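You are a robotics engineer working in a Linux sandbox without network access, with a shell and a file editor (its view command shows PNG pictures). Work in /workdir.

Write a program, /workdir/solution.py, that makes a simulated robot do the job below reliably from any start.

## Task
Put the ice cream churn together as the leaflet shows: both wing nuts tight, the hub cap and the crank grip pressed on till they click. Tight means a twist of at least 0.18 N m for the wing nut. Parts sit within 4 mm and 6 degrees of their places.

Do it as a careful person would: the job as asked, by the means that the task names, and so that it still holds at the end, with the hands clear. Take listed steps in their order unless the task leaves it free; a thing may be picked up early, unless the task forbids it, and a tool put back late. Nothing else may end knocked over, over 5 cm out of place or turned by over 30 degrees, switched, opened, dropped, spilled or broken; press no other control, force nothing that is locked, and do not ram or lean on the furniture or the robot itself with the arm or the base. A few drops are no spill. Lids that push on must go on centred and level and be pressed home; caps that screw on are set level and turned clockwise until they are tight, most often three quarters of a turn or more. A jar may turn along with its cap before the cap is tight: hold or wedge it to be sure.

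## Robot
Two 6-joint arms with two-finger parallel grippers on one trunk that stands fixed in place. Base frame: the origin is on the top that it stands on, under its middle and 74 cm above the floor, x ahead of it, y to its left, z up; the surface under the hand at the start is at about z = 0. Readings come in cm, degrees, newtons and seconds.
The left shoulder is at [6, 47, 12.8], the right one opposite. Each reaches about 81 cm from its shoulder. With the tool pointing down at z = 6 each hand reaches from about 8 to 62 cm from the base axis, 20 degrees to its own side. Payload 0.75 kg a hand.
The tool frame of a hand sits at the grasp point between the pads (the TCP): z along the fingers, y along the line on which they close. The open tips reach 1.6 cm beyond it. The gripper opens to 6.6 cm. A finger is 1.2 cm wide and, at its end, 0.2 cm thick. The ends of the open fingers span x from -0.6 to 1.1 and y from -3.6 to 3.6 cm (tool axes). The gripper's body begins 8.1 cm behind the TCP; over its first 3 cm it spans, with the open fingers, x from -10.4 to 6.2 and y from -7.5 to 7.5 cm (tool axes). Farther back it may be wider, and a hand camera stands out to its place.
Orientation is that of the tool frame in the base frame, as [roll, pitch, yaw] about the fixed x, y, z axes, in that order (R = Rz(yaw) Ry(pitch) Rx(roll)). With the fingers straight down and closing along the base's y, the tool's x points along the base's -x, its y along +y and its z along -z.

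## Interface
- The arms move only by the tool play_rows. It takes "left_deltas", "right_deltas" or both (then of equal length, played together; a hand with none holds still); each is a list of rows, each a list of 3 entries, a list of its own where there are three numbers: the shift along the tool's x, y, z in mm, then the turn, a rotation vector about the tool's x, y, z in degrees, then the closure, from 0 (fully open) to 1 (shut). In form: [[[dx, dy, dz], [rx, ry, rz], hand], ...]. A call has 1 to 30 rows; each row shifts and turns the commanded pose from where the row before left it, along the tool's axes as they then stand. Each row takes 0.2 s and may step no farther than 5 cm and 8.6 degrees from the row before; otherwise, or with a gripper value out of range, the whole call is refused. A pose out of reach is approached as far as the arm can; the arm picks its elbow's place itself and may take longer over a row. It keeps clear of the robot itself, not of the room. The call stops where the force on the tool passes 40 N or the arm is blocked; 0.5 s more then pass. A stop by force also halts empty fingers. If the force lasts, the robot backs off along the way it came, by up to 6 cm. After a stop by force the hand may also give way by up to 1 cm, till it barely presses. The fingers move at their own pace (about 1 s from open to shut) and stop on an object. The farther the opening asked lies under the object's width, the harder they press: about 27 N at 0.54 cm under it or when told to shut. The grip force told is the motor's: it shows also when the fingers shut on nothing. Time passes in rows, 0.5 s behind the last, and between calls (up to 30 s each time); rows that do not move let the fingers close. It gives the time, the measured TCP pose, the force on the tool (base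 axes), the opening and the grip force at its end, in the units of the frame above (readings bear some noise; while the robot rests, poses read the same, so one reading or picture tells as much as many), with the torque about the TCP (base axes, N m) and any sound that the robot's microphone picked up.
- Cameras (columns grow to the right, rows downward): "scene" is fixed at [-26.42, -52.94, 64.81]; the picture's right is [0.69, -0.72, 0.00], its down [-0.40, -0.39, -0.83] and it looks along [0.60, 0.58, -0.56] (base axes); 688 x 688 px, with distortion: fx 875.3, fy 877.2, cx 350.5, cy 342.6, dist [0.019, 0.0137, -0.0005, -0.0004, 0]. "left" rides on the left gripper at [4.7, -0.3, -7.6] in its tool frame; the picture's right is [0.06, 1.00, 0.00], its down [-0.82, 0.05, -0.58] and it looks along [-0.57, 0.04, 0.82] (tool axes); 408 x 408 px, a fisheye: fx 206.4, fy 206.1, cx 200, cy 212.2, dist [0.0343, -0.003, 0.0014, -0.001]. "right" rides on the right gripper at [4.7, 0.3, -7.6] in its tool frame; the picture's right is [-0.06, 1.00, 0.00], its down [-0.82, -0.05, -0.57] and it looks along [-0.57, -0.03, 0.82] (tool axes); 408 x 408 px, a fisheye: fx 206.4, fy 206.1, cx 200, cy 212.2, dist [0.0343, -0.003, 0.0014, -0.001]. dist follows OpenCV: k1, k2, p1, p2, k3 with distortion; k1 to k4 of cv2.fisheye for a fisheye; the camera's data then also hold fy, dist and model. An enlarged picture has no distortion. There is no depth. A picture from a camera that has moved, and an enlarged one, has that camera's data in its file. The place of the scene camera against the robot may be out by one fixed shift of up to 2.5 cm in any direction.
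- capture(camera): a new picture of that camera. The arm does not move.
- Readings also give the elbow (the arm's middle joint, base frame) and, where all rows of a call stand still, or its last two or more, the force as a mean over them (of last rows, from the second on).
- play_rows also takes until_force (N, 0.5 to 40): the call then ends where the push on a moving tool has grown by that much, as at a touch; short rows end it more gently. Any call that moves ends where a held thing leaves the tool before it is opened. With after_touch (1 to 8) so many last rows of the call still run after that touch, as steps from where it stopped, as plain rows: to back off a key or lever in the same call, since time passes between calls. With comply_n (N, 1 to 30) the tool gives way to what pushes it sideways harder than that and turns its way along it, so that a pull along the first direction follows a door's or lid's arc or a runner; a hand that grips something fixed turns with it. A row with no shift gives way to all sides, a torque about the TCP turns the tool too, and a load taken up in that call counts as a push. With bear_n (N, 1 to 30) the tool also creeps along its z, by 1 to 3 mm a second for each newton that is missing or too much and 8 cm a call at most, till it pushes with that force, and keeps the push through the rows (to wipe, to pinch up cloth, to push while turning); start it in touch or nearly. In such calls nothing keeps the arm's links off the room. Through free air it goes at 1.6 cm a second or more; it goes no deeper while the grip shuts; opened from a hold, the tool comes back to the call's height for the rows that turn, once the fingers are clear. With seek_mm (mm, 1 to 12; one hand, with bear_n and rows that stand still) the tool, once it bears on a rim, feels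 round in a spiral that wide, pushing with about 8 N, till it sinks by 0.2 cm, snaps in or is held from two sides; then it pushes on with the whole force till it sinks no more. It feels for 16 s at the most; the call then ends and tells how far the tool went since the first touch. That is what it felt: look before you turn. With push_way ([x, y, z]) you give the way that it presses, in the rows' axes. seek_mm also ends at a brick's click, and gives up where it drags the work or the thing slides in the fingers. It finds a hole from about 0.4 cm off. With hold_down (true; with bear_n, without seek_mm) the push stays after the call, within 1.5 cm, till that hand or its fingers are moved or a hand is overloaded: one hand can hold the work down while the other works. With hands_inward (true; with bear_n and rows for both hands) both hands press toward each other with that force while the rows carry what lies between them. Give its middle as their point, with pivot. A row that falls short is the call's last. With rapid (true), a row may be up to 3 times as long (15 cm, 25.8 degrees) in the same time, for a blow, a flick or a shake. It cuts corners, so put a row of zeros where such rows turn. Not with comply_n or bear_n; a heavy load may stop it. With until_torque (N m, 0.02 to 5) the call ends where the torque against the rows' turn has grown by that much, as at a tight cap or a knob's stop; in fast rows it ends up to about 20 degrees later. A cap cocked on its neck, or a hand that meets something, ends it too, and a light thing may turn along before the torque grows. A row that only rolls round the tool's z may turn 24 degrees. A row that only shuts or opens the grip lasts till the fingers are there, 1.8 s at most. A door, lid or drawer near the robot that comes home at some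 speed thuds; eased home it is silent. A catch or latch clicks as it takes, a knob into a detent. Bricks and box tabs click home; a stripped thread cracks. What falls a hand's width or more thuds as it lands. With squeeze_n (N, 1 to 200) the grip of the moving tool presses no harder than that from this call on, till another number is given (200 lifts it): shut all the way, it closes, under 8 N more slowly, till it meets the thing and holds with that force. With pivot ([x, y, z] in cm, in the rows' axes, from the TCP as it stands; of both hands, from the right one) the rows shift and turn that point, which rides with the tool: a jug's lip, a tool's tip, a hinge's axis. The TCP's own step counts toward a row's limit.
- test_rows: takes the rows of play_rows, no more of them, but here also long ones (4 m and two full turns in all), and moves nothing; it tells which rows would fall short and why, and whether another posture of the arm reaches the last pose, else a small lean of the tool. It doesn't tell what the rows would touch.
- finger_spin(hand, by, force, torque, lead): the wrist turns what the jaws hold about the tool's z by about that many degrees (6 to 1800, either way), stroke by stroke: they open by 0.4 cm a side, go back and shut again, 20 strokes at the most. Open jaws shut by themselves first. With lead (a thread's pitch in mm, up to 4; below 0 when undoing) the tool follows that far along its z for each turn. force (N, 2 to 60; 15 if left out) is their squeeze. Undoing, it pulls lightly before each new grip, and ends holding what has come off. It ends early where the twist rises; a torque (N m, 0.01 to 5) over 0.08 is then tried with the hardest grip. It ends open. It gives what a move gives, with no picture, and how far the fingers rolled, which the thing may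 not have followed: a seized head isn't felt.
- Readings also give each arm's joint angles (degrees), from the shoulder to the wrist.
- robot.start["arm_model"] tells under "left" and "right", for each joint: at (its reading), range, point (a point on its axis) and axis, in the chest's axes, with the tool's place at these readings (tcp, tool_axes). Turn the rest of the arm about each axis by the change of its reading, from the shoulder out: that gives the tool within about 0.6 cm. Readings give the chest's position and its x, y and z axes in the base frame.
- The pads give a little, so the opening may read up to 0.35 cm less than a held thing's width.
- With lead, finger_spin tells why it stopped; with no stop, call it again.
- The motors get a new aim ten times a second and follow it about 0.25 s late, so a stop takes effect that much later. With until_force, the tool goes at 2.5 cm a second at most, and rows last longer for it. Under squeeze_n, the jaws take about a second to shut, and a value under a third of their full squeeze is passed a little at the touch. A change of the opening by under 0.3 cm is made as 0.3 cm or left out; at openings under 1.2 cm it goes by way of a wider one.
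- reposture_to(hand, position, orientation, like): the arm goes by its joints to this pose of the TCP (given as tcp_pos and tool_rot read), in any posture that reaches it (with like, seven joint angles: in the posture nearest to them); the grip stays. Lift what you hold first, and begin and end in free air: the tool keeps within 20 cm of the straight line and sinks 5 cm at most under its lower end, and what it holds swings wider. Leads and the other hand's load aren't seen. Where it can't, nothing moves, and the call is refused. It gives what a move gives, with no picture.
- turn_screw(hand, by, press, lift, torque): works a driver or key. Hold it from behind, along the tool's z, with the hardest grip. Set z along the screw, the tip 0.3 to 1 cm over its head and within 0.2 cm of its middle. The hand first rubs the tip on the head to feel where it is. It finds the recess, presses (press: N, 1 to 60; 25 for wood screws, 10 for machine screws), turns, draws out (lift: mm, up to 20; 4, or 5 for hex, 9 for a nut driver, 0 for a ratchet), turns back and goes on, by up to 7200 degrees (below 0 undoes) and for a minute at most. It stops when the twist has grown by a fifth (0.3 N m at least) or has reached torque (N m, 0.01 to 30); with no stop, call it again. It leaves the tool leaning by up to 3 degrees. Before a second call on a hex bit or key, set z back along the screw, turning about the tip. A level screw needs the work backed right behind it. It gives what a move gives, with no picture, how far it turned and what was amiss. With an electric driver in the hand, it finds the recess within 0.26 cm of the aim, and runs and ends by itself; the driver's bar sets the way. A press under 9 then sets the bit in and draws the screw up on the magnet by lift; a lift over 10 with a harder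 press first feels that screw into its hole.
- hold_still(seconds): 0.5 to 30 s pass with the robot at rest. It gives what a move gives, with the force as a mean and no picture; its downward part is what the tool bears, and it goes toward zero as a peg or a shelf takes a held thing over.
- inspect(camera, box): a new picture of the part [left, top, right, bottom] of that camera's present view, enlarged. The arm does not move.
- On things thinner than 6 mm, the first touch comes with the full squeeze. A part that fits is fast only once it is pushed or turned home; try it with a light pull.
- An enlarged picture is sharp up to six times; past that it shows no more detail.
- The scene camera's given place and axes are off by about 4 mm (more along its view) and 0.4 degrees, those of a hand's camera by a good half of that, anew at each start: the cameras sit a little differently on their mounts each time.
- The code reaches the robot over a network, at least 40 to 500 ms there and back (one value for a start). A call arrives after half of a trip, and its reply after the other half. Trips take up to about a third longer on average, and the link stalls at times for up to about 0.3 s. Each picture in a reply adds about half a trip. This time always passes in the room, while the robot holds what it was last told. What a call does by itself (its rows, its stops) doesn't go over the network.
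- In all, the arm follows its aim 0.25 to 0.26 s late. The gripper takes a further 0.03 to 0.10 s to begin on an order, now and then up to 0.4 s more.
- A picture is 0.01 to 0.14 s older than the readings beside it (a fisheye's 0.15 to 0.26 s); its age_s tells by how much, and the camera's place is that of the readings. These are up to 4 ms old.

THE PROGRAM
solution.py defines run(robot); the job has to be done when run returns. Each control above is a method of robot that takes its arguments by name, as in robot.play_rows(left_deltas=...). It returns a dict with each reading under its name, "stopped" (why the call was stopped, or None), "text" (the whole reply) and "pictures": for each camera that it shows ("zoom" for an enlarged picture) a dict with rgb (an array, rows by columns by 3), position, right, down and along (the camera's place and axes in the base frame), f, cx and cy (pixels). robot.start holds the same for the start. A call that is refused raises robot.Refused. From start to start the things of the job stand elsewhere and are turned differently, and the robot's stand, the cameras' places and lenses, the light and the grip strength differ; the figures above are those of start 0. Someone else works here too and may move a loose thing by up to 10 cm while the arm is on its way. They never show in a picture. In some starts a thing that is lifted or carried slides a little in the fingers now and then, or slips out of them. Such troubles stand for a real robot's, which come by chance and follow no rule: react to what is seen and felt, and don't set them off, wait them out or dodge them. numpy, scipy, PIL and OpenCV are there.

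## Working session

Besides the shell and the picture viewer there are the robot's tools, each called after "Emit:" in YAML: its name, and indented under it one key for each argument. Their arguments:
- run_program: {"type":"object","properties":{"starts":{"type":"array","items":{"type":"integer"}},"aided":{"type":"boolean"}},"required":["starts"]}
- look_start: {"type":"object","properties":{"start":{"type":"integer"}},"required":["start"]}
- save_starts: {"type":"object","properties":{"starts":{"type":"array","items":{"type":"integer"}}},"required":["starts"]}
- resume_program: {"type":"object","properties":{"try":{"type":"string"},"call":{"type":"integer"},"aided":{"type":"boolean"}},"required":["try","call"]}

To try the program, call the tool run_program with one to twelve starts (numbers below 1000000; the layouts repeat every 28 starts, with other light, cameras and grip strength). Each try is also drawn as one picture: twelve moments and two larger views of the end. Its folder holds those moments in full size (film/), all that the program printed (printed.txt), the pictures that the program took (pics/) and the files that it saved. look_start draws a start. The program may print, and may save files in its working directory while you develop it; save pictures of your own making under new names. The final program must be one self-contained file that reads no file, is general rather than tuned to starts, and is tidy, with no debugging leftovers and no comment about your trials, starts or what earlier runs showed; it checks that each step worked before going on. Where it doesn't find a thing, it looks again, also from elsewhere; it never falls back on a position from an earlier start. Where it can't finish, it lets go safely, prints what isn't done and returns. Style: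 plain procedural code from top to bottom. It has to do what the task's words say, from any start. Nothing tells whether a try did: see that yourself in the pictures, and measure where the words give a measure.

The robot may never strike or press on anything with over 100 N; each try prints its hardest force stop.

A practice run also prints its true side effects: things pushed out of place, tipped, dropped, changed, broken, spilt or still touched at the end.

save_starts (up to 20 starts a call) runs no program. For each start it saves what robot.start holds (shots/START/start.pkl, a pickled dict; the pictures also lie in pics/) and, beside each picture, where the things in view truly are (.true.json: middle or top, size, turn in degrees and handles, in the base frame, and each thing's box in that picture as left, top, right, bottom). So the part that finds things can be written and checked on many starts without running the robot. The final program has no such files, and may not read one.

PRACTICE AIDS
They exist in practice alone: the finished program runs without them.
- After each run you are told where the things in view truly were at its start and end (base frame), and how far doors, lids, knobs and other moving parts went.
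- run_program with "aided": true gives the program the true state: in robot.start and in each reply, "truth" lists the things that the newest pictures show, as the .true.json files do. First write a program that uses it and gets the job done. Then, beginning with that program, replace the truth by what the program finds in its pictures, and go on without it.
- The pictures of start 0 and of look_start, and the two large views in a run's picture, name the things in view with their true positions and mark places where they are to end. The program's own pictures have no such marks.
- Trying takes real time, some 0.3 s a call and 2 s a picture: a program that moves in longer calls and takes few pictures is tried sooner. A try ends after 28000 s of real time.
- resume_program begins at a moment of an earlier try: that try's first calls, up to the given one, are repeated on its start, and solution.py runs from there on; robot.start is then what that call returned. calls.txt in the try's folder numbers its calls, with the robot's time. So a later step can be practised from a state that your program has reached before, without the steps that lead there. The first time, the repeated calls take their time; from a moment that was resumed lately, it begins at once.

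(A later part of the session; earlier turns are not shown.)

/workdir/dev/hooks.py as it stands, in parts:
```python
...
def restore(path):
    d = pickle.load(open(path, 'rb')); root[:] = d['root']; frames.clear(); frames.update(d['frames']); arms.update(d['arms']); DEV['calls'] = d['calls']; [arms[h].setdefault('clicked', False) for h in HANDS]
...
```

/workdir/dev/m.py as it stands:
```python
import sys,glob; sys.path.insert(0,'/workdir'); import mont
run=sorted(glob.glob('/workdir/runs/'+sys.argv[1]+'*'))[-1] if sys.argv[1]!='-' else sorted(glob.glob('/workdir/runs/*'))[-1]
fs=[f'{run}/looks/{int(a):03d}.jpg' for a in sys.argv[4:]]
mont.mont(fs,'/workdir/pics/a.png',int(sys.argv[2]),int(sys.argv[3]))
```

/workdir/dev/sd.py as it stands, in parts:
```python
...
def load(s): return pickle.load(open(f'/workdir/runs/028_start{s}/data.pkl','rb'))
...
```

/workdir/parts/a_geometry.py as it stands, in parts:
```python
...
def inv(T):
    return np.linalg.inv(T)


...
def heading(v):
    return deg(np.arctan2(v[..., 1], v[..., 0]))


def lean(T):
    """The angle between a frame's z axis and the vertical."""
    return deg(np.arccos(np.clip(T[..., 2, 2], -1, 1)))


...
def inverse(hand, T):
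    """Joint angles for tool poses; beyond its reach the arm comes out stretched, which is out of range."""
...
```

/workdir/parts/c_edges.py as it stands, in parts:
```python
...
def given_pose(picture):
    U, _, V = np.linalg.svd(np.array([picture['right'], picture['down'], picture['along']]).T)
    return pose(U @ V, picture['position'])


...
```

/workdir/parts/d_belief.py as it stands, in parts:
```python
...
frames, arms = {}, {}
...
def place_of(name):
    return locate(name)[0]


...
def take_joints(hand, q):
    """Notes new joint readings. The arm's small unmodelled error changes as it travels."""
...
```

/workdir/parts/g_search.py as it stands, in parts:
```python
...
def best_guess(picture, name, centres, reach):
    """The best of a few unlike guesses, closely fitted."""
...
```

```bash
cd /workdir; for s in 2 3 6 16; do echo "== $s"; grep -n -B22 -m1 "Setback with the \(first\|second\) nut" runs/030_start$s/log.txt | cut -c1-200; done
```

```text
== 2
314-[405]   pic 154 right camera f481 first nut 0.68
315-[405]   pic 155 scene f5556 
316-[406]   pic 156 scene f4156 tub 0.70
317-[409]   pic 157 scene f4156 tub 0.64
318-[412]   pic 158 right camera f206 tub 0.73 bridge 0.63 first nut 0.62 block 0.76
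319-[412]   pic 159 right camera f475 tub 0.71 bridge 0.68 block 0.80 first nut 0.67 bush 0.67
320-[412]   pic 160 scene f5604 tub 0.63 block 0.61 bridge 0.78 dasher 0.72 bush 0.73
321-[416]   pic 161 scene f4156 tub 0.64
322-[419]   pic 162 right camera f206 tub 0.73 bridge 0.63 block 0.75 first nut 0.64
323-[419]   pic 163 right camera f471 tub 0.73 bridge 0.69 block 0.80 bush 0.79 first nut 0.67
324-[419]   pic 164 scene f5568 tub 0.61 block 0.61 bridge 0.79 dasher 0.71 bush 0.64
325-[422]    lined [-0.12  0.05 -0.04]
326-[426]    lined [ 0.02 -0.06 -0.11]
327-[430]    lined [ 0.03 -0.04  0.15]
328-[431]    sink -0.05 [ 0.5  -0.07  0.15] [-0.39, -0.56, 2.89]
329-[432]   pic 165 scene f4156 tub 0.62
330-[435]   pic 166 right camera f206 tub 0.53 bridge 0.35 block 0.50 first nut 0.48
331-[435]   pic 167 right camera f471 tub 0.40 bridge 0.25 block 0.35 first nut 0.50
332-[435]   pic 168 scene f5556 tub 0.62 block 0.62 bridge 0.18 dasher 0.70 bush 0.75
333-[435]   nut held [ 0.53 -0.09  0.09]
334-[435]    truth first nut [26.4, 17.4, 18.4] yaw -155.0 tilt 0 | belief-truth [-0.46 -0.1   0.03] yaw 1 tilt 0.6
335-[436] play_rows stopped: stopped in row 4 (right hand): the held thing left the tool; the commanded pose is now the measured one ['stopped in row 4 (right hand): the held thing left the tool; the 
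336:Setback with the first nut: stopped in row 4 (right hand): the held thing left the tool; the commanded pose is now the measured one.
== 3
343-[457]   pic 173 scene f2797 tub 0.71
344-[458]   pic 174 right camera f531 bridge 0.81
345-[458]   pic 175 right camera f531 first nut 0.71
346-[458]   nut z 17.10 coasted 6
347-[458]    truth first nut [31.1, -7.3, 18.1] yaw -3.0 tilt 0 | belief-truth [-0.02  0.02  0.01] yaw 176 tilt 0.4
348-[465]   pic 176 scene f2797 tub 0.71
349-[466]   pic 177 right camera f547 bridge 0.81
350-[466]   pic 178 right camera f547 first nut 0.71
351-[466]   nut z 17.05 coasted 7
352-[466]    truth first nut [31.1, -7.3, 18.0] yaw 177.0 tilt 0 | belief-truth [-0.02  0.01  0.06] yaw -3 tilt 0.4
353-[473]   pic 179 scene f2797 tub 0.62
354-[474]   pic 180 right camera f513 bridge 0.13
355-[474]   pic 181 right camera f513 first nut 0.20
356-[475]   pic 182 scene f2820 tub 0.62
357-[478]   pic 183 right camera f206 tub 0.67 bridge 0.24 block 0.79 crank 0.66 first nut 0.34 bush 0.82
358-[478]   pic 184 right camera f498 tub 0.62 bridge 0.18 first nut 0.20
359-[478]   pic 185 scene f3141 tub 0.51 bridge 0.22 dasher 0.68 first nut 0.17 bush 0.78
360-[480]   pic 186 scene f2820 tub 0.59
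361-[483]   pic 187 right camera f206 tub 0.67 bridge 0.40 block 0.79 crank 0.65 bush 0.79 first nut 0.30
362-[483]   pic 188 right camera f489 tub 0.63 bridge 0.21 first nut 0.30
363-[483]   pic 189 scene f3115 tub 0.52 bridge 0.20 dasher 0.70 bush 0.77 first nut 0.36
364-[483]   confirm first nut 0.36 [ 0.03 -0.02 -0.34] lean 0.5 turn -4.5
365:Setback with the first nut: the first nut is not on its seat.
== 6
290-[380]   pic 142 scene f4497 
291-[383]    sink 0.00 [-0.02 -0.01  0.02] [0.22, 0.68, 1.58]
292-[384]    sink -0.25 [-0.05  0.01  0.11] [-0.89, -1.22, 10.24]
293-[385]    sink -0.50 [-0.04  0.06  0.34] [-0.61, -7.03, 24.83]
294-[391]   pic 143 right camera f206 tub 0.72 bridge 0.58 first nut 0.58
295-[391]   pic 144 right camera f731 first nut 0.61
296-[391]   pic 145 scene f4465 
297-[391] plan first nut left tilt -54 None
298-[400]   pic 146 left camera f206 first nut 0.64
299-[400]   pic 147 left camera f731 first nut 0.72
300-[400]   pic 148 scene f4465 
301-[404]   pic 149 left camera f206 first nut 0.69
302-[404]   pic 150 left camera f631 first nut 0.72
303-[414]   pic 151 left camera f206 first nut 0.70
304-[414]   pic 152 left camera f508 first nut 0.71
305-[414]   pic 153 scene f4503 
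306-[415]   pic 154 scene f2564 tub 0.69
307-[419]   pic 155 scene f2577 tub 0.69
308-[422]   pic 156 left camera f206 bridge 0.76 tub 0.73 dasher 0.76 block 0.80 first nut 0.76 crank 0.74 bush 0.78
309-[422]   pic 157 left camera f597 tub 0.71 bridge 0.76 crank 0.68 first nut 0.75
310-[422]   pic 158 scene f4462 tub 0.67 bridge 0.82 first nut 0.70 bush 0.83
311-[423] play_rows stopped: stopped in row 3 (left hand): the held thing left the tool; the commanded pose is now the measured one ['stopped in row 3 (left hand): the held thing left the tool; the co
312:Setback with the first nut: stopped in row 3 (left hand): the held thing left the tool; the commanded pose is now the measured one.
== 16
382-[514]    sink 0.00 [-0.11  0.02 -0.07] [0.16, -0.47, 1.44]
383-[515]    sink -0.25 [-0.11  0.01  0.14] [-3.68, 6.17, 13.99]
384-[516]    sink -0.50 [-0.11 -0.01  0.38] [-1.38, 6.76, 27.74]
385-[522]   pic 195 left camera f206 tub 0.60 second nut 0.65
386-[522]   pic 196 left camera f688 second nut 0.70
387-[522]   pic 197 scene f4984 second nut 0.66
388-[522] plan second nut left tilt -45 None
389-[529]   pic 198 left camera f206 tub 0.62 block 0.77 second nut 0.66
390-[529]   pic 199 left camera f733 second nut 0.66
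391-[529]   pic 200 scene f4981 second nut 0.66
392-[533]   pic 201 left camera f206 block 0.73 second nut 0.66
393-[533]   pic 202 left camera f627 block 0.84 second nut 0.66
394-[543]   pic 203 left camera f206 second nut 0.71
395-[543]   pic 204 left camera f502 second nut 0.69
396-[543]   pic 205 scene f4981 second nut 0.77
397-[544]   pic 206 scene f2671 tub 0.72
398-[547]   pic 207 scene f2671 tub 0.72
399-[550]   pic 208 left camera f206 bridge 0.78 tub 0.71 block 0.53 dasher 0.70 second nut 0.72 crank 0.68 first nut 0.66 bush 0.77
400-[550]   pic 209 left camera f591 tub 0.72 bridge 0.78 crank 0.77 second nut 0.72
401-[550]   pic 210 scene f4981 bridge 0.76 second nut 0.70
402-[553]    lined [-0.01  0.02 -0.06]
403-[554] play_rows stopped: stopped in row 4 (left hand): the held thing left the tool; the commanded pose is now the measured one ['stopped in row 4 (left hand): the held thing left the tool; the co
404:Setback with the second nut: stopped in row 4 (left hand): the held thing left the tool; the commanded pose is now the measured one.
```

```bash
cd /workdir; sed -n 285,312p runs/030_start6/log.txt | cut -c1-400; sed -n 360,450p runs/030_start16/log.txt | cut -c1-200; grep -n "" runs/030_start16/calls.txt | sed -n '545,556p' | cut -c1-600
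```

```text
[375]   pic 137 right camera f206 first nut 0.63
[375]   pic 138 right camera f511 first nut 0.72
[375]   pic 139 scene f4475 
[380]   pic 140 right camera f206 tub 0.64 bridge 0.16 first nut 0.56
[380]   pic 141 right camera f496 first nut 0.63
[380]   pic 142 scene f4497 
[383]    sink 0.00 [-0.02 -0.01  0.02] [0.22, 0.68, 1.58]
[384]    sink -0.25 [-0.05  0.01  0.11] [-0.89, -1.22, 10.24]
[385]    sink -0.50 [-0.04  0.06  0.34] [-0.61, -7.03, 24.83]
[391]   pic 143 right camera f206 tub 0.72 bridge 0.58 first nut 0.58
[391]   pic 144 right camera f731 first nut 0.61
[391]   pic 145 scene f4465 
[391] plan first nut left tilt -54 None
[400]   pic 146 left camera f206 first nut 0.64
[400]   pic 147 left camera f731 first nut 0.72
[400]   pic 148 scene f4465 
[404]   pic 149 left camera f206 first nut 0.69
[404]   pic 150 left camera f631 first nut 0.72
[414]   pic 151 left camera f206 first nut 0.70
[414]   pic 152 left camera f508 first nut 0.71
[414]   pic 153 scene f4503 
[415]   pic 154 scene f2564 tub 0.69
[419]   pic 155 scene f2577 tub 0.69
[422]   pic 156 left camera f206 bridge 0.76 tub 0.73 dasher 0.76 block 0.80 first nut 0.76 crank 0.74 bush 0.78
[422]   pic 157 left camera f597 tub 0.71 bridge 0.76 crank 0.68 first nut 0.75
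[422]   pic 158 scene f4462 tub 0.67 bridge 0.82 first nut 0.70 bush 0.83
[423] play_rows stopped: stopped in row 3 (left hand): the held thing left the tool; the commanded pose is now the measured one ['stopped in row 3 (left hand): the held thing left the tool; the commanded pose is now the measured one'] {}
Setback with the first nut: stopped in row 3 (left hand): the held thing left the tool; the commanded pose is now the measured one.
[481]     more -31.56501626405677 0.29999105760537925
[482]     more -30.467141436425912 0.29995797223507653
[483]     more -29.665057556257395 0.33986969314685594
[486]   pic 181 scene f2671 tub 0.77
[487]   pic 182 left camera f705 bridge 0.75
[487]   pic 183 left camera f705 first nut 0.69
[487]   nut z 16.88 coasted 6
[487]    truth first nut [16.3, 6.8, 17.8] yaw -179.0 tilt 0 | belief-truth [-0.09 -0.02  0.04] yaw -179 tilt 1.3
[487] == checkpoint first nut done sim 634 s, real 801 s
[487]    truth first nut [16.3, 6.8, 17.8] yaw -179.0 tilt 0 | belief-truth [-0.09 -0.02  0.04] yaw -179 tilt 1.3
[487] plan second nut left tilt 110 [14.96 24.    0.78]
[493]   pic 184 left camera f206 second nut 0.62
[493]   pic 185 left camera f724 second nut 0.65
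[493]   pic 186 scene f4970 bridge 0.85 second nut 0.64
[497]   pic 187 left camera f206 second nut 0.59
[497]   pic 188 left camera f600 second nut 0.65
[506]   pic 189 left camera f206 second nut 0.64
[506]   pic 190 left camera f486 second nut 0.67
[506]   pic 191 scene f4970 
[512]   pic 192 left camera f206 second nut 0.70
[512]   pic 193 left camera f465 second nut 0.76
[512]   pic 194 scene f4981 second nut 0.77
[514]    sink 0.00 [-0.11  0.02 -0.07] [0.16, -0.47, 1.44]
[515]    sink -0.25 [-0.11  0.01  0.14] [-3.68, 6.17, 13.99]
[516]    sink -0.50 [-0.11 -0.01  0.38] [-1.38, 6.76, 27.74]
[522]   pic 195 left camera f206 tub 0.60 second nut 0.65
[522]   pic 196 left camera f688 second nut 0.70
[522]   pic 197 scene f4984 second nut 0.66
[522] plan second nut left tilt -45 None
[529]   pic 198 left camera f206 tub 0.62 block 0.77 second nut 0.66
[529]   pic 199 left camera f733 second nut 0.66
[529]   pic 200 scene f4981 second nut 0.66
[533]   pic 201 left camera f206 block 0.73 second nut 0.66
[533]   pic 202 left camera f627 block 0.84 second nut 0.66
[543]   pic 203 left camera f206 second nut 0.71
[543]   pic 204 left camera f502 second nut 0.69
[543]   pic 205 scene f4981 second nut 0.77
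[544]   pic 206 scene f2671 tub 0.72
[547]   pic 207 scene f2671 tub 0.72
[550]   pic 208 left camera f206 bridge 0.78 tub 0.71 block 0.53 dasher 0.70 second nut 0.72 crank 0.68 first nut 0.66 bush 0.77
[550]   pic 209 left camera f591 tub 0.72 bridge 0.78 crank 0.77 second nut 0.72
[550]   pic 210 scene f4981 bridge 0.76 second nut 0.70
[553]    lined [-0.01  0.02 -0.06]
[554] play_rows stopped: stopped in row 4 (left hand): the held thing left the tool; the commanded pose is now the measured one ['stopped in row 4 (left hand): the held thing left the tool; the comman
Setback with the second nut: stopped in row 4 (left hand): the held thing left the tool; the commanded pose is now the measured one.
[559]   pic 211 left camera f206 second nut 0.70
[559]   pic 212 left camera f529 second nut 0.67
[559]   pic 213 scene f4970 second nut 0.21
[565]   pic 214 left camera f206 second nut 0.62
[565]   pic 215 left camera f550 second nut 0.58
[565]   pic 216 scene f4984 
[567] play_rows stopped: stopped in row 5 (left hand): the held thing left the tool; the commanded pose is now the measured one ['stopped in row 5 (left hand): the held thing left the tool; the comman
Setback with the second nut: stopped in row 5 (left hand): the held thing left the tool; the commanded pose is now the measured one.
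[572]   pic 217 scene f830 tub 0.74 bridge 0.77 block 0.76 crank 0.78
[575]   pic 218 left camera f206 tub 0.71 bridge 0.78 block 0.80
[576]   recognise left camera [22.8 23.6  0.5] second nut 0.69
[576]   pic 219
[576] plan second nut left tilt 10 None
[582]   pic 220 left camera f206 tub 0.72 bridge 0.69 block 0.81 second nut 0.62
[582]   pic 221 left camera f727 second nut 0.68
[582]   pic 222 scene f4981 
[586]   pic 223 left camera f206 tub 0.70 bridge 0.38 second nut 0.60
[586]   pic 224 left camera f612 second nut 0.66
[594]   pic 225 left camera f206 second nut 0.72
[594]   pic 226 left camera f494 second nut 0.79
[594]   pic 227 scene f4984 
[595]   pic 228 scene f2671 tub 0.72
[598]   pic 229 scene f2684 tub 0.72
[601]   pic 230 left camera f206 tub 0.75 bridge 0.75 block 0.61 dasher 0.61 second nut 0.70 bush 0.77
[601]   pic 231 left camera f566 bridge 0.77 second nut 0.75
[601]   pic 232 scene f4970 bridge 0.75
[604]    lined [-0.03  0.01 -0.12]
[605]    sink -0.05 [0.01 0.02 0.25] [1.53, -2.12, 2.19]
[606]   pic 233 scene f2684 tub 0.72
[609]   pic 234 left camera f206 tub 0.77 bridge 0.76 block 0.60 dasher 0.65 bush 0.77 second nut 0.68
[609]   pic 235 left camera f566 bridge 0.74 second nut 0.73
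[609]   pic 236 scene f4970 bridge 0.76 bush 0.85
[609]   nut held [0.01 0.01 0.06]
[609]    truth second nut [32.8, 6.7, 18.4] yaw -153.0 tilt 0 | belief-truth [-0.05 -0.03  0.04] yaw -152 tilt 1.0
[613]   pic 237 scene f2684 tub 0.72
[616]   pic 238 left camera f206 tub 0.75 bridge 0.75 block 0.60 dasher 0.57 crank 0.68 bush 0.75 first nut 0.71 second nut 0.69
[616]   pic 239 left camera f767 bridge 0.78 crank 0.67 second nut 0.71
[616]   pic 240 scene f4970 bridge 0.77 second nut 0.74
[616]   confirm second nut 0.74 [-0.   -0.04  0.07] lean 1.1 turn -2.4
[616] == checkpoint second nut on sim 780 s, real 963 s
[616] stance left (np.float64(-56.853343346802156), 0) -110.0
[621]   pic 241 scene f2684 tub 0.73
[624]   pic 242 left camera f206 tub 0.72 bridge 0.82 block 0.73 dasher 0.67 crank 0.71 second nut 0.64 bush 0.77
[624]   pic 243 left camera f557 bridge 0.83 block 0.72 second nut 0.65
[624]   pic 244 scene f4981 bridge 0.79 second nut 0.68
[624]   confirm second nut 0.68 [ 0.02 -0.02  0.07] lean 1.2 turn -2.6
545:545 711.5 s play_rows
546:546 712.7 s play_rows
547:547 712.8 s inspect
548:548 713.1 s capture
549:549 713.2 s inspect
550:550 713.3 s inspect
551:551 715.5 s play_rows
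552:552 716.7 s play_rows
553:553 717.9 s play_rows
554:554 719.4 s play_rows
555:555 720.2 s play_rows
556:556 722.2 s play_rows
```

```bash
cd /workdir; python dev/m.py 030_start6 4 380 150 152 157 158; cp pics/a.png pics/b.png; python dev/m.py 030_start16 4 380 202 204 209 210; python -c "
import cv2,numpy as np
cv2.imwrite('pics/a.png',np.vstack([cv2.imread('pics/b.png'),cv2.imread('pics/a.png')]))"
```

```text
(no output)
```

View /workdir/pics/a.png

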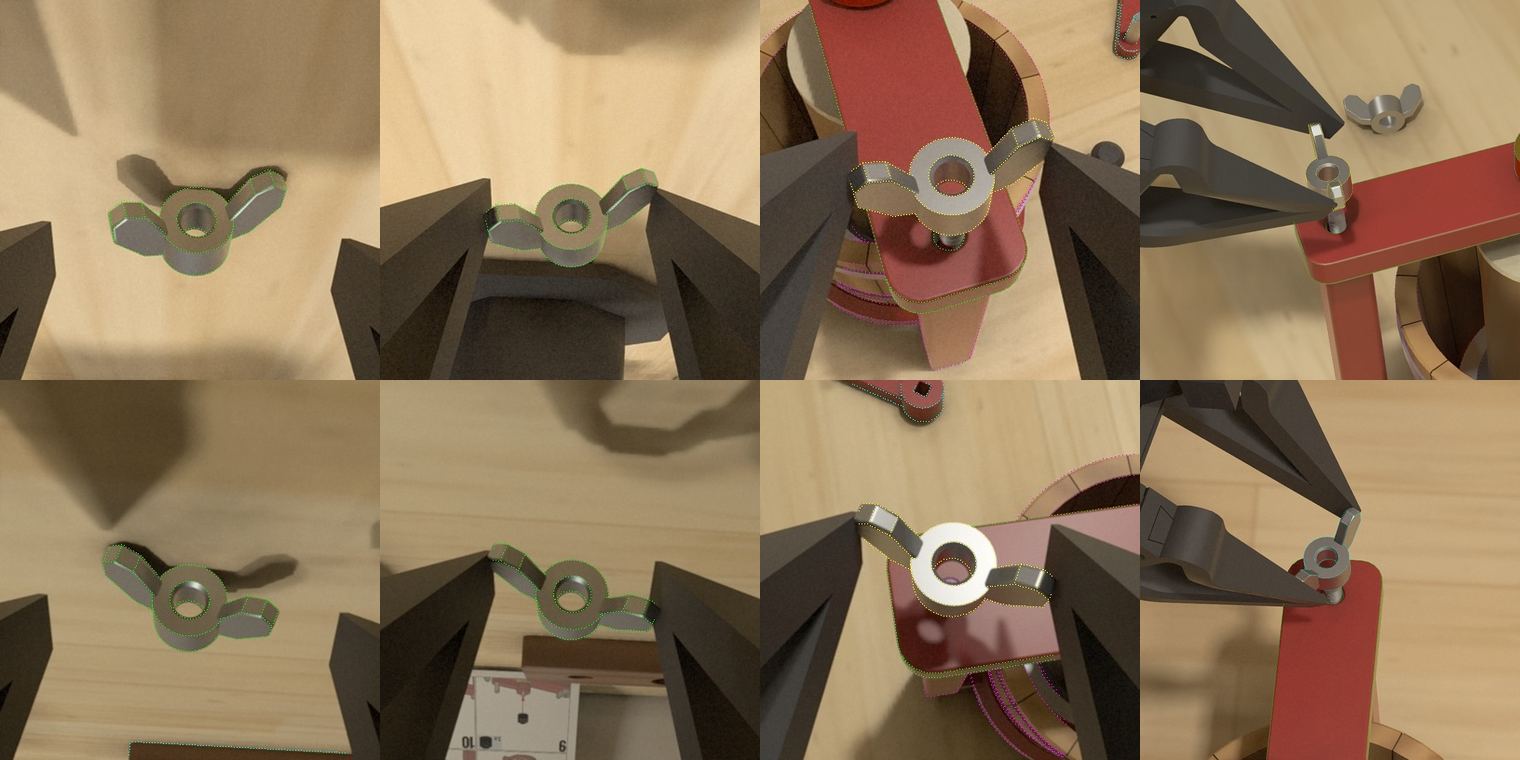

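```bash
cd /workdir; python dev/m.py 030_start6 4 380 138 141 144 147 146 149 151 156; ls runs/030_start6/ | head -30; ls runs/030_start6/pics | tail -3; sed -n 270,286p runs/030_start6/log.txt | cut -c1-200
```

```text
calls.txt
ck_bridge_done.pkl
ck_bridge_on.pkl
ck_bush_done.pkl
ck_bush_on.pkl
ck_can_done.pkl
ck_can_on.pkl
ck_dasher_done.pkl
ck_dasher_on.pkl
ck_end.pkl
ck_lid_done.pkl
ck_lid_on.pkl
ck_survey.pkl
film
film.png
log.txt
looks
pics
printed.txt
solution.py
494_scene.png
495_zoom.json
495_zoom.png
[346]    press 22 [ 0.02  0.11 -0.23] [7.29, -4.96, 34.04]
[350]   pic 128 scene f2564 tub 0.69
[353]   pic 129 left camera f206 tub 0.76 bridge 0.82 dasher 0.75 block 0.84 crank 0.72 bush 0.79
[353]   pic 130 left camera f755 tub 0.61 bridge 0.84 dasher 0.73 bush 0.82
[353]   pic 131 scene f4468 tub 0.71 block 0.72 bridge 0.84 dasher 0.71 bush 0.79
[353]   confirm bush 0.82 [-0.09 -0.01  0.07] lean 2.4 turn 0.2
[353] == checkpoint bush on sim 619 s, real 701 s
[353] == checkpoint bush done sim 619 s, real 701 s
[353]    truth bush [22.1, 3.8, 16.9] yaw -78.0 tilt 3 | belief-truth [ 0.01 -0.04  0.02] yaw -6 tilt 2.3
[353] plan first nut right tilt 100 [  8.   -22.96   0.78]
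[362]   pic 132 right camera f206 tub 0.75 bridge 0.47 first nut 0.60
[362]   pic 133 right camera f755 first nut 0.59
[362]   pic 134 scene f4497 
[366]   pic 135 right camera f206 tub 0.73 bridge 0.03 first nut 0.63
[366]   pic 136 right camera f638 first nut 0.61
[375]   pic 137 right camera f206 first nut 0.63
[375]   pic 138 right camera f511 first nut 0.72
```

View /workdir/pics/a.png

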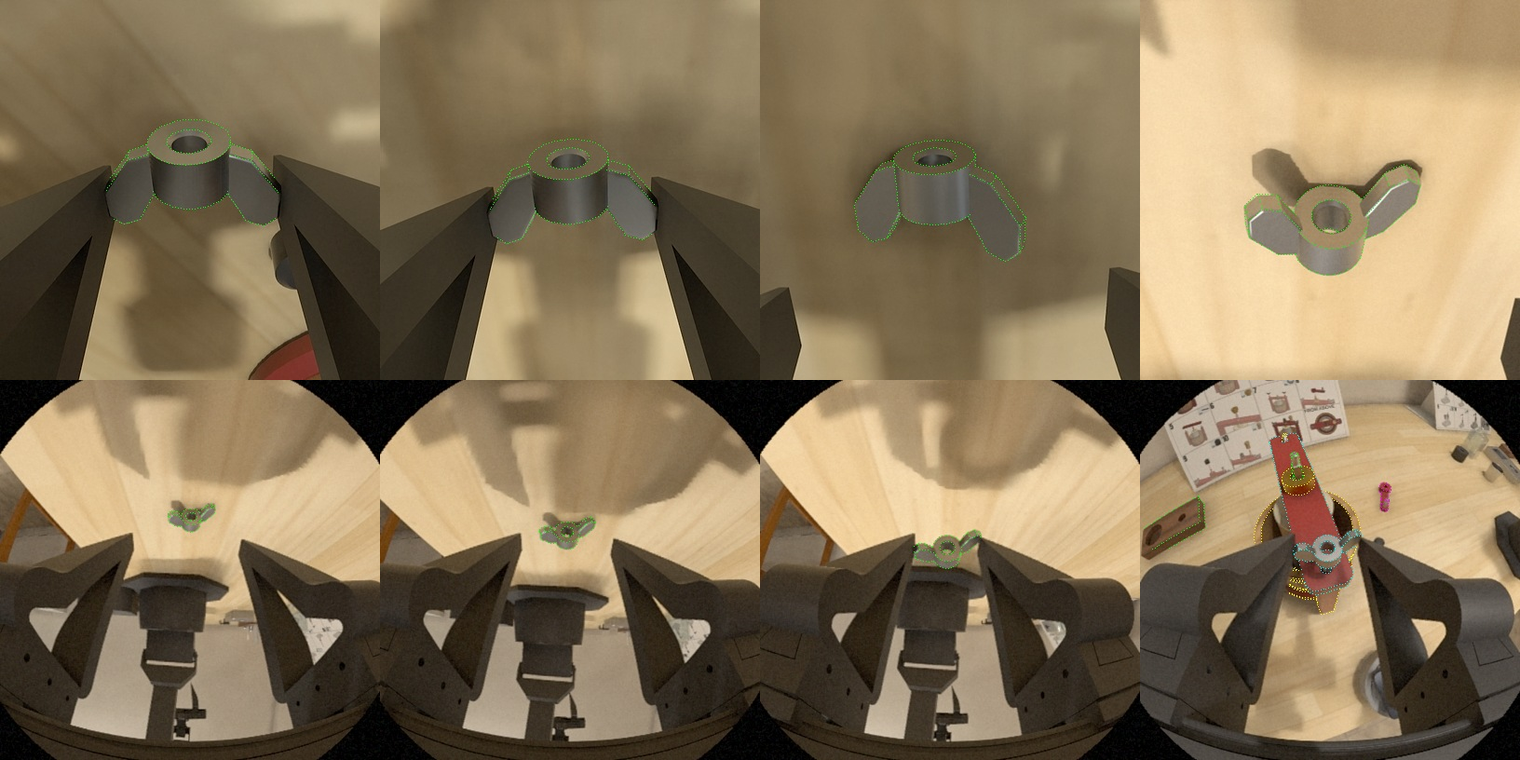

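```bash
cd /workdir; cat dev/lib.py; ls runs/030_start6/pics | sed -n '1,12p'; grep -n "" runs/030_start6/calls.txt | sed -n '386,416p' | tr '\n' ';'; ls runs/030_start6/pics | wc -l
```

```text
import glob
exec(''.join(open(f).read() for f in sorted(glob.glob('/workdir/parts/*.py')))+open('/workdir/dev/hooks.py').read())
sys.path.insert(0,'/workdir'); import mont
def load_start(s):
    st=pickle.load(open(f'/workdir/shots/{s}/start.pkl','rb')); th=[]
    for c in ('scene','left','right'):
        for t in json.load(open(f'/workdir/shots/{s}/pics/000_{c}.true.json'))['things']:
            if not any(t['centre']==u['centre'] for u in th): th.append(t)
    return st,th
000_left.json
000_left.png
000_right.json
000_right.png
000_scene.json
000_scene.png
001_zoom.json
001_zoom.png
007_scene.json
007_scene.png
008_scene.json
008_scene.png
386:386 683.2 s play_rows;387:387 684.6 s play_rows;388:388 687.0 s play_rows;389:389 687.5 s capture;390:390 688.0 s inspect;391:391 688.6 s inspect;392:392 696.5 s play_rows;393:393 698.3 s play_rows;394:394 699.6 s play_rows;395:395 706.6 s play_rows;396:396 710.9 s play_rows;397:397 712.4 s play_rows;398:398 712.8 s capture;399:399 713.4 s inspect;400:400 714.0 s inspect;401:401 715.8 s play_rows;402:402 717.6 s play_rows;403:403 718.0 s capture;404:404 718.6 s inspect;405:405 720.1 s play_rows;406:406 721.8 s play_rows;407:407 723.3 s play_rows;408:408 724.9 s play_rows;409:409 726.5 s play_rows;410:410 727.8 s play_rows;411:411 730.2 s play_rows;412:412 730.8 s capture;413:413 731.4 s inspect;414:414 731.9 s inspect;415:415 732.7 s inspect;416:416 740.4 s play_rows;352
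```

```bash
cd /workdir; cat > dev/t9.py <<'EOF'
exec(open('/workdir/dev/lib.py').read())
R='/workdir/runs/030_start6/'
restore(R+'ck_bush_done.pkl')
def loadpic(n,cam):
    f=glob.glob(R+'pics/%03d_*.json'%n)[0]; d=json.load(open(f)); d['rgb']=cv2.imread(f[:-4]+'png')[...,::-1].copy(); d['camera']=cam+' camera'
    d['joints']=inverse(cam, given_pose(d) @ inv(arms[cam]['given_mount'])); return d
del frames['first nut']
for n in (399,404):
    p=loadpic(n,'left'); take_joints('left',p['joints']); H=place_of('left'); print(p['joints'], H[:3,3], H[:3,1], H[:3,2])
    s,T=best_guess(p,'first nut',[np.array([8,-23,.5])],3); print(s,T[:3,3],heading(T[:3,0]),lean(T)); print(inv(H)@T)
EOF
python dev/t9.py
```

```text
Traceback (most recent call last):
  File "/workdir/dev/t9.py", line 9, in <module>
    p=loadpic(n,'left'); take_joints('left',p['joints']); H=place_of('left'); print(p['joints'], H[:3,3], H[:3,1], H[:3,2])
  File "/workdir/dev/t9.py", line 5, in loadpic
    f=glob.glob(R+'pics/%03d_*.json'%n)[0]; d=json.load(open(f)); d['rgb']=cv2.imread(f[:-4]+'png')[...,::-1].copy(); d['camera']=cam+' camera'
      ~~~~~~~~~~~~~~~~~~~~~~~~~~~~~~~~~^^^
IndexError: list index out of range
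```

```bash
cd /workdir; ls runs/030_start6/pics | grep json | tr '\n' ' ' | cut -c1500-2600; tail -3 runs/030_start6/calls.txt
```

```text
311_zoom.json 312_zoom.json 316_zoom.json 317_right.json 318_zoom.json 319_zoom.json 336_zoom.json 337_right.json 338_zoom.json 339_zoom.json 347_left.json 348_zoom.json 349_zoom.json 352_left.json 353_zoom.json 362_left.json 363_zoom.json 364_zoom.json 365_zoom.json 370_zoom.json 371_left.json 372_zoom.json 373_zoom.json 393_zoom.json 394_left.json 395_zoom.json 396_zoom.json 404_right.json 405_zoom.json 406_zoom.json 409_right.json 410_zoom.json 417_right.json 418_zoom.json 419_zoom.json 422_right.json 423_zoom.json 424_zoom.json 434_right.json 435_zoom.json 436_zoom.json 443_left.json 444_zoom.json 445_zoom.json 448_left.json 450_zoom.json 458_left.json 459_zoom.json 460_zoom.json 461_zoom.json 465_zoom.json 466_left.json 467_zoom.json 468_zoom.json 475_scene.json 476_zoom.json 477_zoom.json 478_zoom.json 479_zoom.json 480_zoom.json 486_right.json 487_zoom.json 488_scene.json 489_zoom.json 490_scene.json 491_zoom.json 492_scene.json 493_zoom.json 494_scene.json 495_zoom.json 
448 815.2 s inspect
449 828.4 s play_rows
450 829.8 s play_rows
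```

```bash
cd /workdir; sed -i 's/(399,404)/(444,450)/' dev/t9.py; python dev/t9.py
```

```text
[-88.16  53.92  52.65  -1.12  38.79   4.57] [  7.91 -18.28   6.1 ] [ 1.   -0.02 -0.  ] [-0.01 -0.6  -0.8 ]
0.7187150275277326 [  8.2  -22.92   0.61] 179.47918555746506 90.33635259322267
[[-0.19 -0.56  0.81 -0.43]
 [-0.95  0.3  -0.01  0.38]
 [-0.24 -0.77 -0.59  7.17]
 [ 0.    0.    0.    1.  ]]
[-88.08  58.82  47.64  -0.66  39.2    4.14] [  8.17 -19.65   3.92] [ 1.   -0.01  0.  ] [-0.01 -0.59 -0.81]
0.7204151780417541 [  8.19 -22.95   0.64] 179.06133783623113 90.44454740524903
[[-0.18 -0.56  0.81 -0.71]
 [-0.95  0.31  0.    0.06]
 [-0.25 -0.77 -0.59  4.6 ]
 [ 0.    0.    0.    1.  ]]
```

```bash
cd /workdir; grep -n "stance\|nut z\|truth first\|more\|confirm" runs/030_start3/log.txt | cut -c1-170 | head -40; sed -n 365,400p runs/030_start3/log.txt | cut -c1-220; sed -n '465,475p' runs/030_start3/calls.txt; python dev/m.py 030_start3 4 380 175 178 179 181
```

```text
51:[48]    truth first nut [27.9, -23.9, 0.8] yaw -52.0 tilt 90 | belief-truth [ 0.05  0.23 -0.01] yaw -53 tilt 89.9
93:[99]   confirm can 0.80 [ 0.08 -0.01  0.08] lean 0.1 turn 0.1
138:[155]   confirm dasher 0.74 [0.1  0.04 0.03] lean 0.1 turn -1.4
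178:[207]   confirm lid 0.71 [-0.04 -0.04  0.08] lean 0.1 turn -0.7
217:[257]   confirm bridge 0.83 [ 0.08 -0.01  0.02] lean 0.5 turn -0.1
256:[307]   confirm bush 0.80 [-0.01 -0.05 -0.  ] lean 0.9 turn -0.3
300:[383]    truth first nut [31.1, -7.3, 18.4] yaw -36.0 tilt 0 | belief-truth [ 0.01 -0.01 -0.03] yaw -36 tilt 0.3
305:[390]   confirm first nut 0.72 [ 0.01 -0.01  0.02] lean 0.2 turn -0.3
307:[390] stance right (np.float64(57.528223620356435), 0) -110.0
312:[399]   confirm first nut 0.78 [-0.01 -0.02  0.03] lean 0.1 turn -0.3
316:[408]   nut z 17.34 coasted 1
317:[408]    truth first nut [31.1, -7.3, 18.3] yaw 171.0 tilt 0 | belief-truth [-0.01  0.    0.05] yaw 171 tilt 0.1
321:[417]   nut z 17.29 coasted 1
322:[417]    truth first nut [31.1, -7.3, 18.3] yaw -8.0 tilt 0 | belief-truth [-0.01  0.    0.  ] yaw -9 tilt 0.2
326:[425]   nut z 17.24 coasted -9
327:[425]    truth first nut [31.1, -7.3, 18.2] yaw 162.0 tilt 0 | belief-truth [-0.    0.01  0.05] yaw -19 tilt 0.2
331:[433]   nut z 17.19 coasted 6
332:[433]    truth first nut [31.1, -7.3, 18.2] yaw -4.0 tilt 0 | belief-truth [-0.01  0.01  0.  ] yaw 176 tilt 0.3
336:[441]   nut z 17.15 coasted 38
337:[441]    truth first nut [31.1, -7.3, 18.1] yaw -150.0 tilt 0 | belief-truth [-0.01  0.01  0.06] yaw 30 tilt 0.2
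341:[450]   nut z 17.15 coasted 1
342:[450]    truth first nut [31.1, -7.3, 18.1] yaw 172.0 tilt 0 | belief-truth [-0.01  0.01  0.05] yaw -9 tilt 0.3
346:[458]   nut z 17.10 coasted 6
347:[458]    truth first nut [31.1, -7.3, 18.1] yaw -3.0 tilt 0 | belief-truth [-0.02  0.02  0.01] yaw 176 tilt 0.4
351:[466]   nut z 17.05 coasted 7
352:[466]    truth first nut [31.1, -7.3, 18.0] yaw 177.0 tilt 0 | belief-truth [-0.02  0.01  0.06] yaw -3 tilt 0.4
364:[483]   confirm first nut 0.36 [ 0.03 -0.02 -0.34] lean 0.5 turn -4.5
Setback with the first nut: the first nut is not on its seat.
[487]   pic 190 scene f520 tub 0.68 block 0.80 bridge 0.71 crank 0.69
[488]   recognise scene [37.6  8.   0.5] first nut 0.00
[488]   pic 191
[489]   recognise scene [32.  10.4  0.5] first nut 0.00
[489]   pic 192
[490]   recognise scene [ 19.2 -38.8   0.5] first nut 0.00
[490]   pic 193
[491]   recognise scene [ 34.  -52.8   0.5] first nut 0.00
[491]   pic 194
[492]   recognise scene [ 30.8 -54.4   0.5] first nut 0.00
[492]   pic 195
[493]   recognise scene [ 34.8 -56.8   0.5] first nut 0.00
[493]   pic 196
[494]   recognise scene [ 25.2 -59.2   0.5] first nut 0.00
[494]   pic 197
[495]   recognise scene [ 37.2 -59.6   0.5] first nut 0.00
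[495]   pic 198
[496]   recognise scene [ 33.2 -60.    0.5] first nut 0.00
[496]   pic 199
[499]   pic 200 right camera f206 tub 0.67 bridge 0.67 block 0.77
[505]   pic 201 left camera f206 tub 0.63 bridge 0.80 block 0.79
[506]   recognise left camera [ 25.6 -30.4   0.5] first nut 0.00
[506]   pic 202
[511]   pic 203 right camera f206 tub 0.57 bridge 0.67 block 0.81
[514]   pic 204 right camera f206 tub 0.62 bridge 0.74 block 0.73 crank 0.61
[517]   pic 205 right camera f206 tub 0.60 crank 0.75
[518]   recognise right camera [ 35.2 -53.2   0.5] first nut 0.00
[518]   pic 206
[519]   recognise right camera [ 31.6 -54.    0.5] first nut 0.00
[519]   pic 207
[520]   recognise right camera [ 34.  -56.8   0.5] first nut 0.00
[520]   pic 208
[521]   recognise right camera [ 32.4 -60.    0.5] first nut 0.00
[521]   pic 209
[522]   recognise right camera [ 48.8 -59.2   0.5] first nut 0.00
465 726.0 s inspect
466 726.5 s inspect
467 728.5 s play_rows
468 729.8 s play_rows
469 733.5 s play_rows
470 734.9 s play_rows
471 736.4 s play_rows
472 739.5 s play_rows
473 739.8 s inspect
474 740.3 s inspect
475 740.9 s inspect
```

View /workdir/pics/a.png

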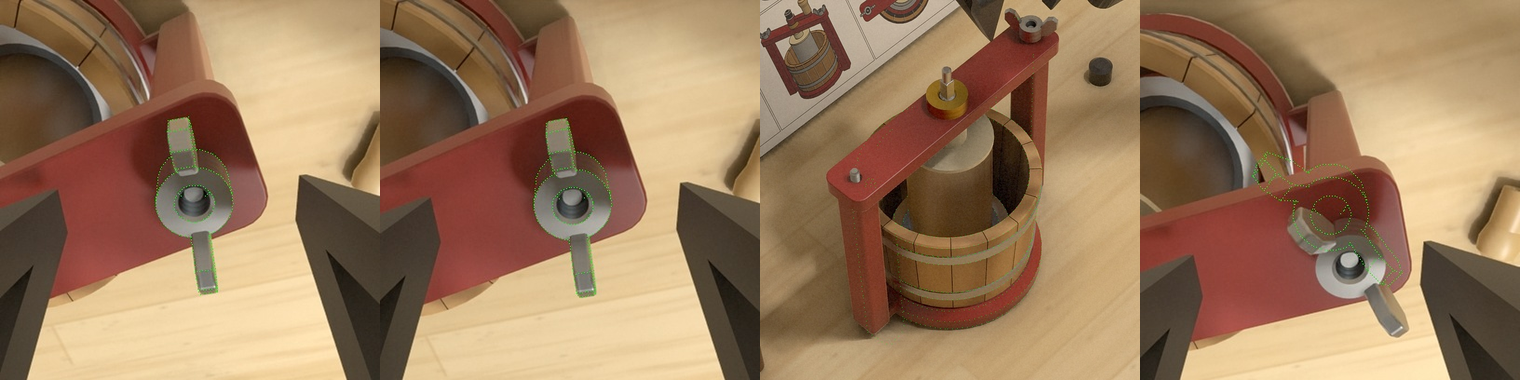

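```bash
cd /workdir; python dev/m.py 030_start3 2 688 176 179; grep -n "truth" runs/030_start3/log.txt | tail -8 | cut -c1-200; grep -n -B12 -A3 "blocked" runs/030_start3/log.txt | cut -c1-200 | head -50
```

```text
317:[408]    truth first nut [31.1, -7.3, 18.3] yaw 171.0 tilt 0 | belief-truth [-0.01  0.    0.05] yaw 171 tilt 0.1
322:[417]    truth first nut [31.1, -7.3, 18.3] yaw -8.0 tilt 0 | belief-truth [-0.01  0.    0.  ] yaw -9 tilt 0.2
327:[425]    truth first nut [31.1, -7.3, 18.2] yaw 162.0 tilt 0 | belief-truth [-0.    0.01  0.05] yaw -19 tilt 0.2
332:[433]    truth first nut [31.1, -7.3, 18.2] yaw -4.0 tilt 0 | belief-truth [-0.01  0.01  0.  ] yaw 176 tilt 0.3
337:[441]    truth first nut [31.1, -7.3, 18.1] yaw -150.0 tilt 0 | belief-truth [-0.01  0.01  0.06] yaw 30 tilt 0.2
342:[450]    truth first nut [31.1, -7.3, 18.1] yaw 172.0 tilt 0 | belief-truth [-0.01  0.01  0.05] yaw -9 tilt 0.3
347:[458]    truth first nut [31.1, -7.3, 18.1] yaw -3.0 tilt 0 | belief-truth [-0.02  0.02  0.01] yaw 176 tilt 0.4
352:[466]    truth first nut [31.1, -7.3, 18.0] yaw 177.0 tilt 0 | belief-truth [-0.02  0.01  0.06] yaw -3 tilt 0.4
502-[597]   pic 265 scene f2820 tub 0.62
503-[597] plan first nut right tilt 20 None
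504-[604]   pic 266 right camera f206 bridge 0.68 tub 0.61 block 0.73 first nut 0.69
505-[604]   pic 267 right camera f755 bridge 0.74 first nut 0.71
506-[604]   pic 268 scene f3115 tub 0.60 bridge 0.83 first nut 0.74
507-[608]   pic 269 right camera f206 bridge 0.70 tub 0.55 block 0.81 first nut 0.67
508-[608]   pic 270 right camera f637 bridge 0.75 first nut 0.72
509-[618]   pic 271 right camera f206 first nut 0.72
510-[618]   pic 272 right camera f499 first nut 0.76
511-[618]   pic 273 scene f3113 first nut 0.75
512-[619]   pic 274 scene f2820 tub 0.38
513-[620]   tub anew 0.746068418144015
514:[621] play_rows stopped: stopped in row 10 (right hand): the arm was blocked; the commanded pose is now the measured one ['stops so far: 1', 'stopped in row 10 (right hand): the arm was blocked; t
515:Setback with the first nut: stopped in row 10 (right hand): the arm was blocked; the commanded pose is now the measured one.
516-[622] play_rows stopped: None ['stops so far: 1'] {}
517-[623] play_rows stopped: None ['stops so far: 1'] {}
518-[626]   pic 275 right camera f206 first nut 0.70
```

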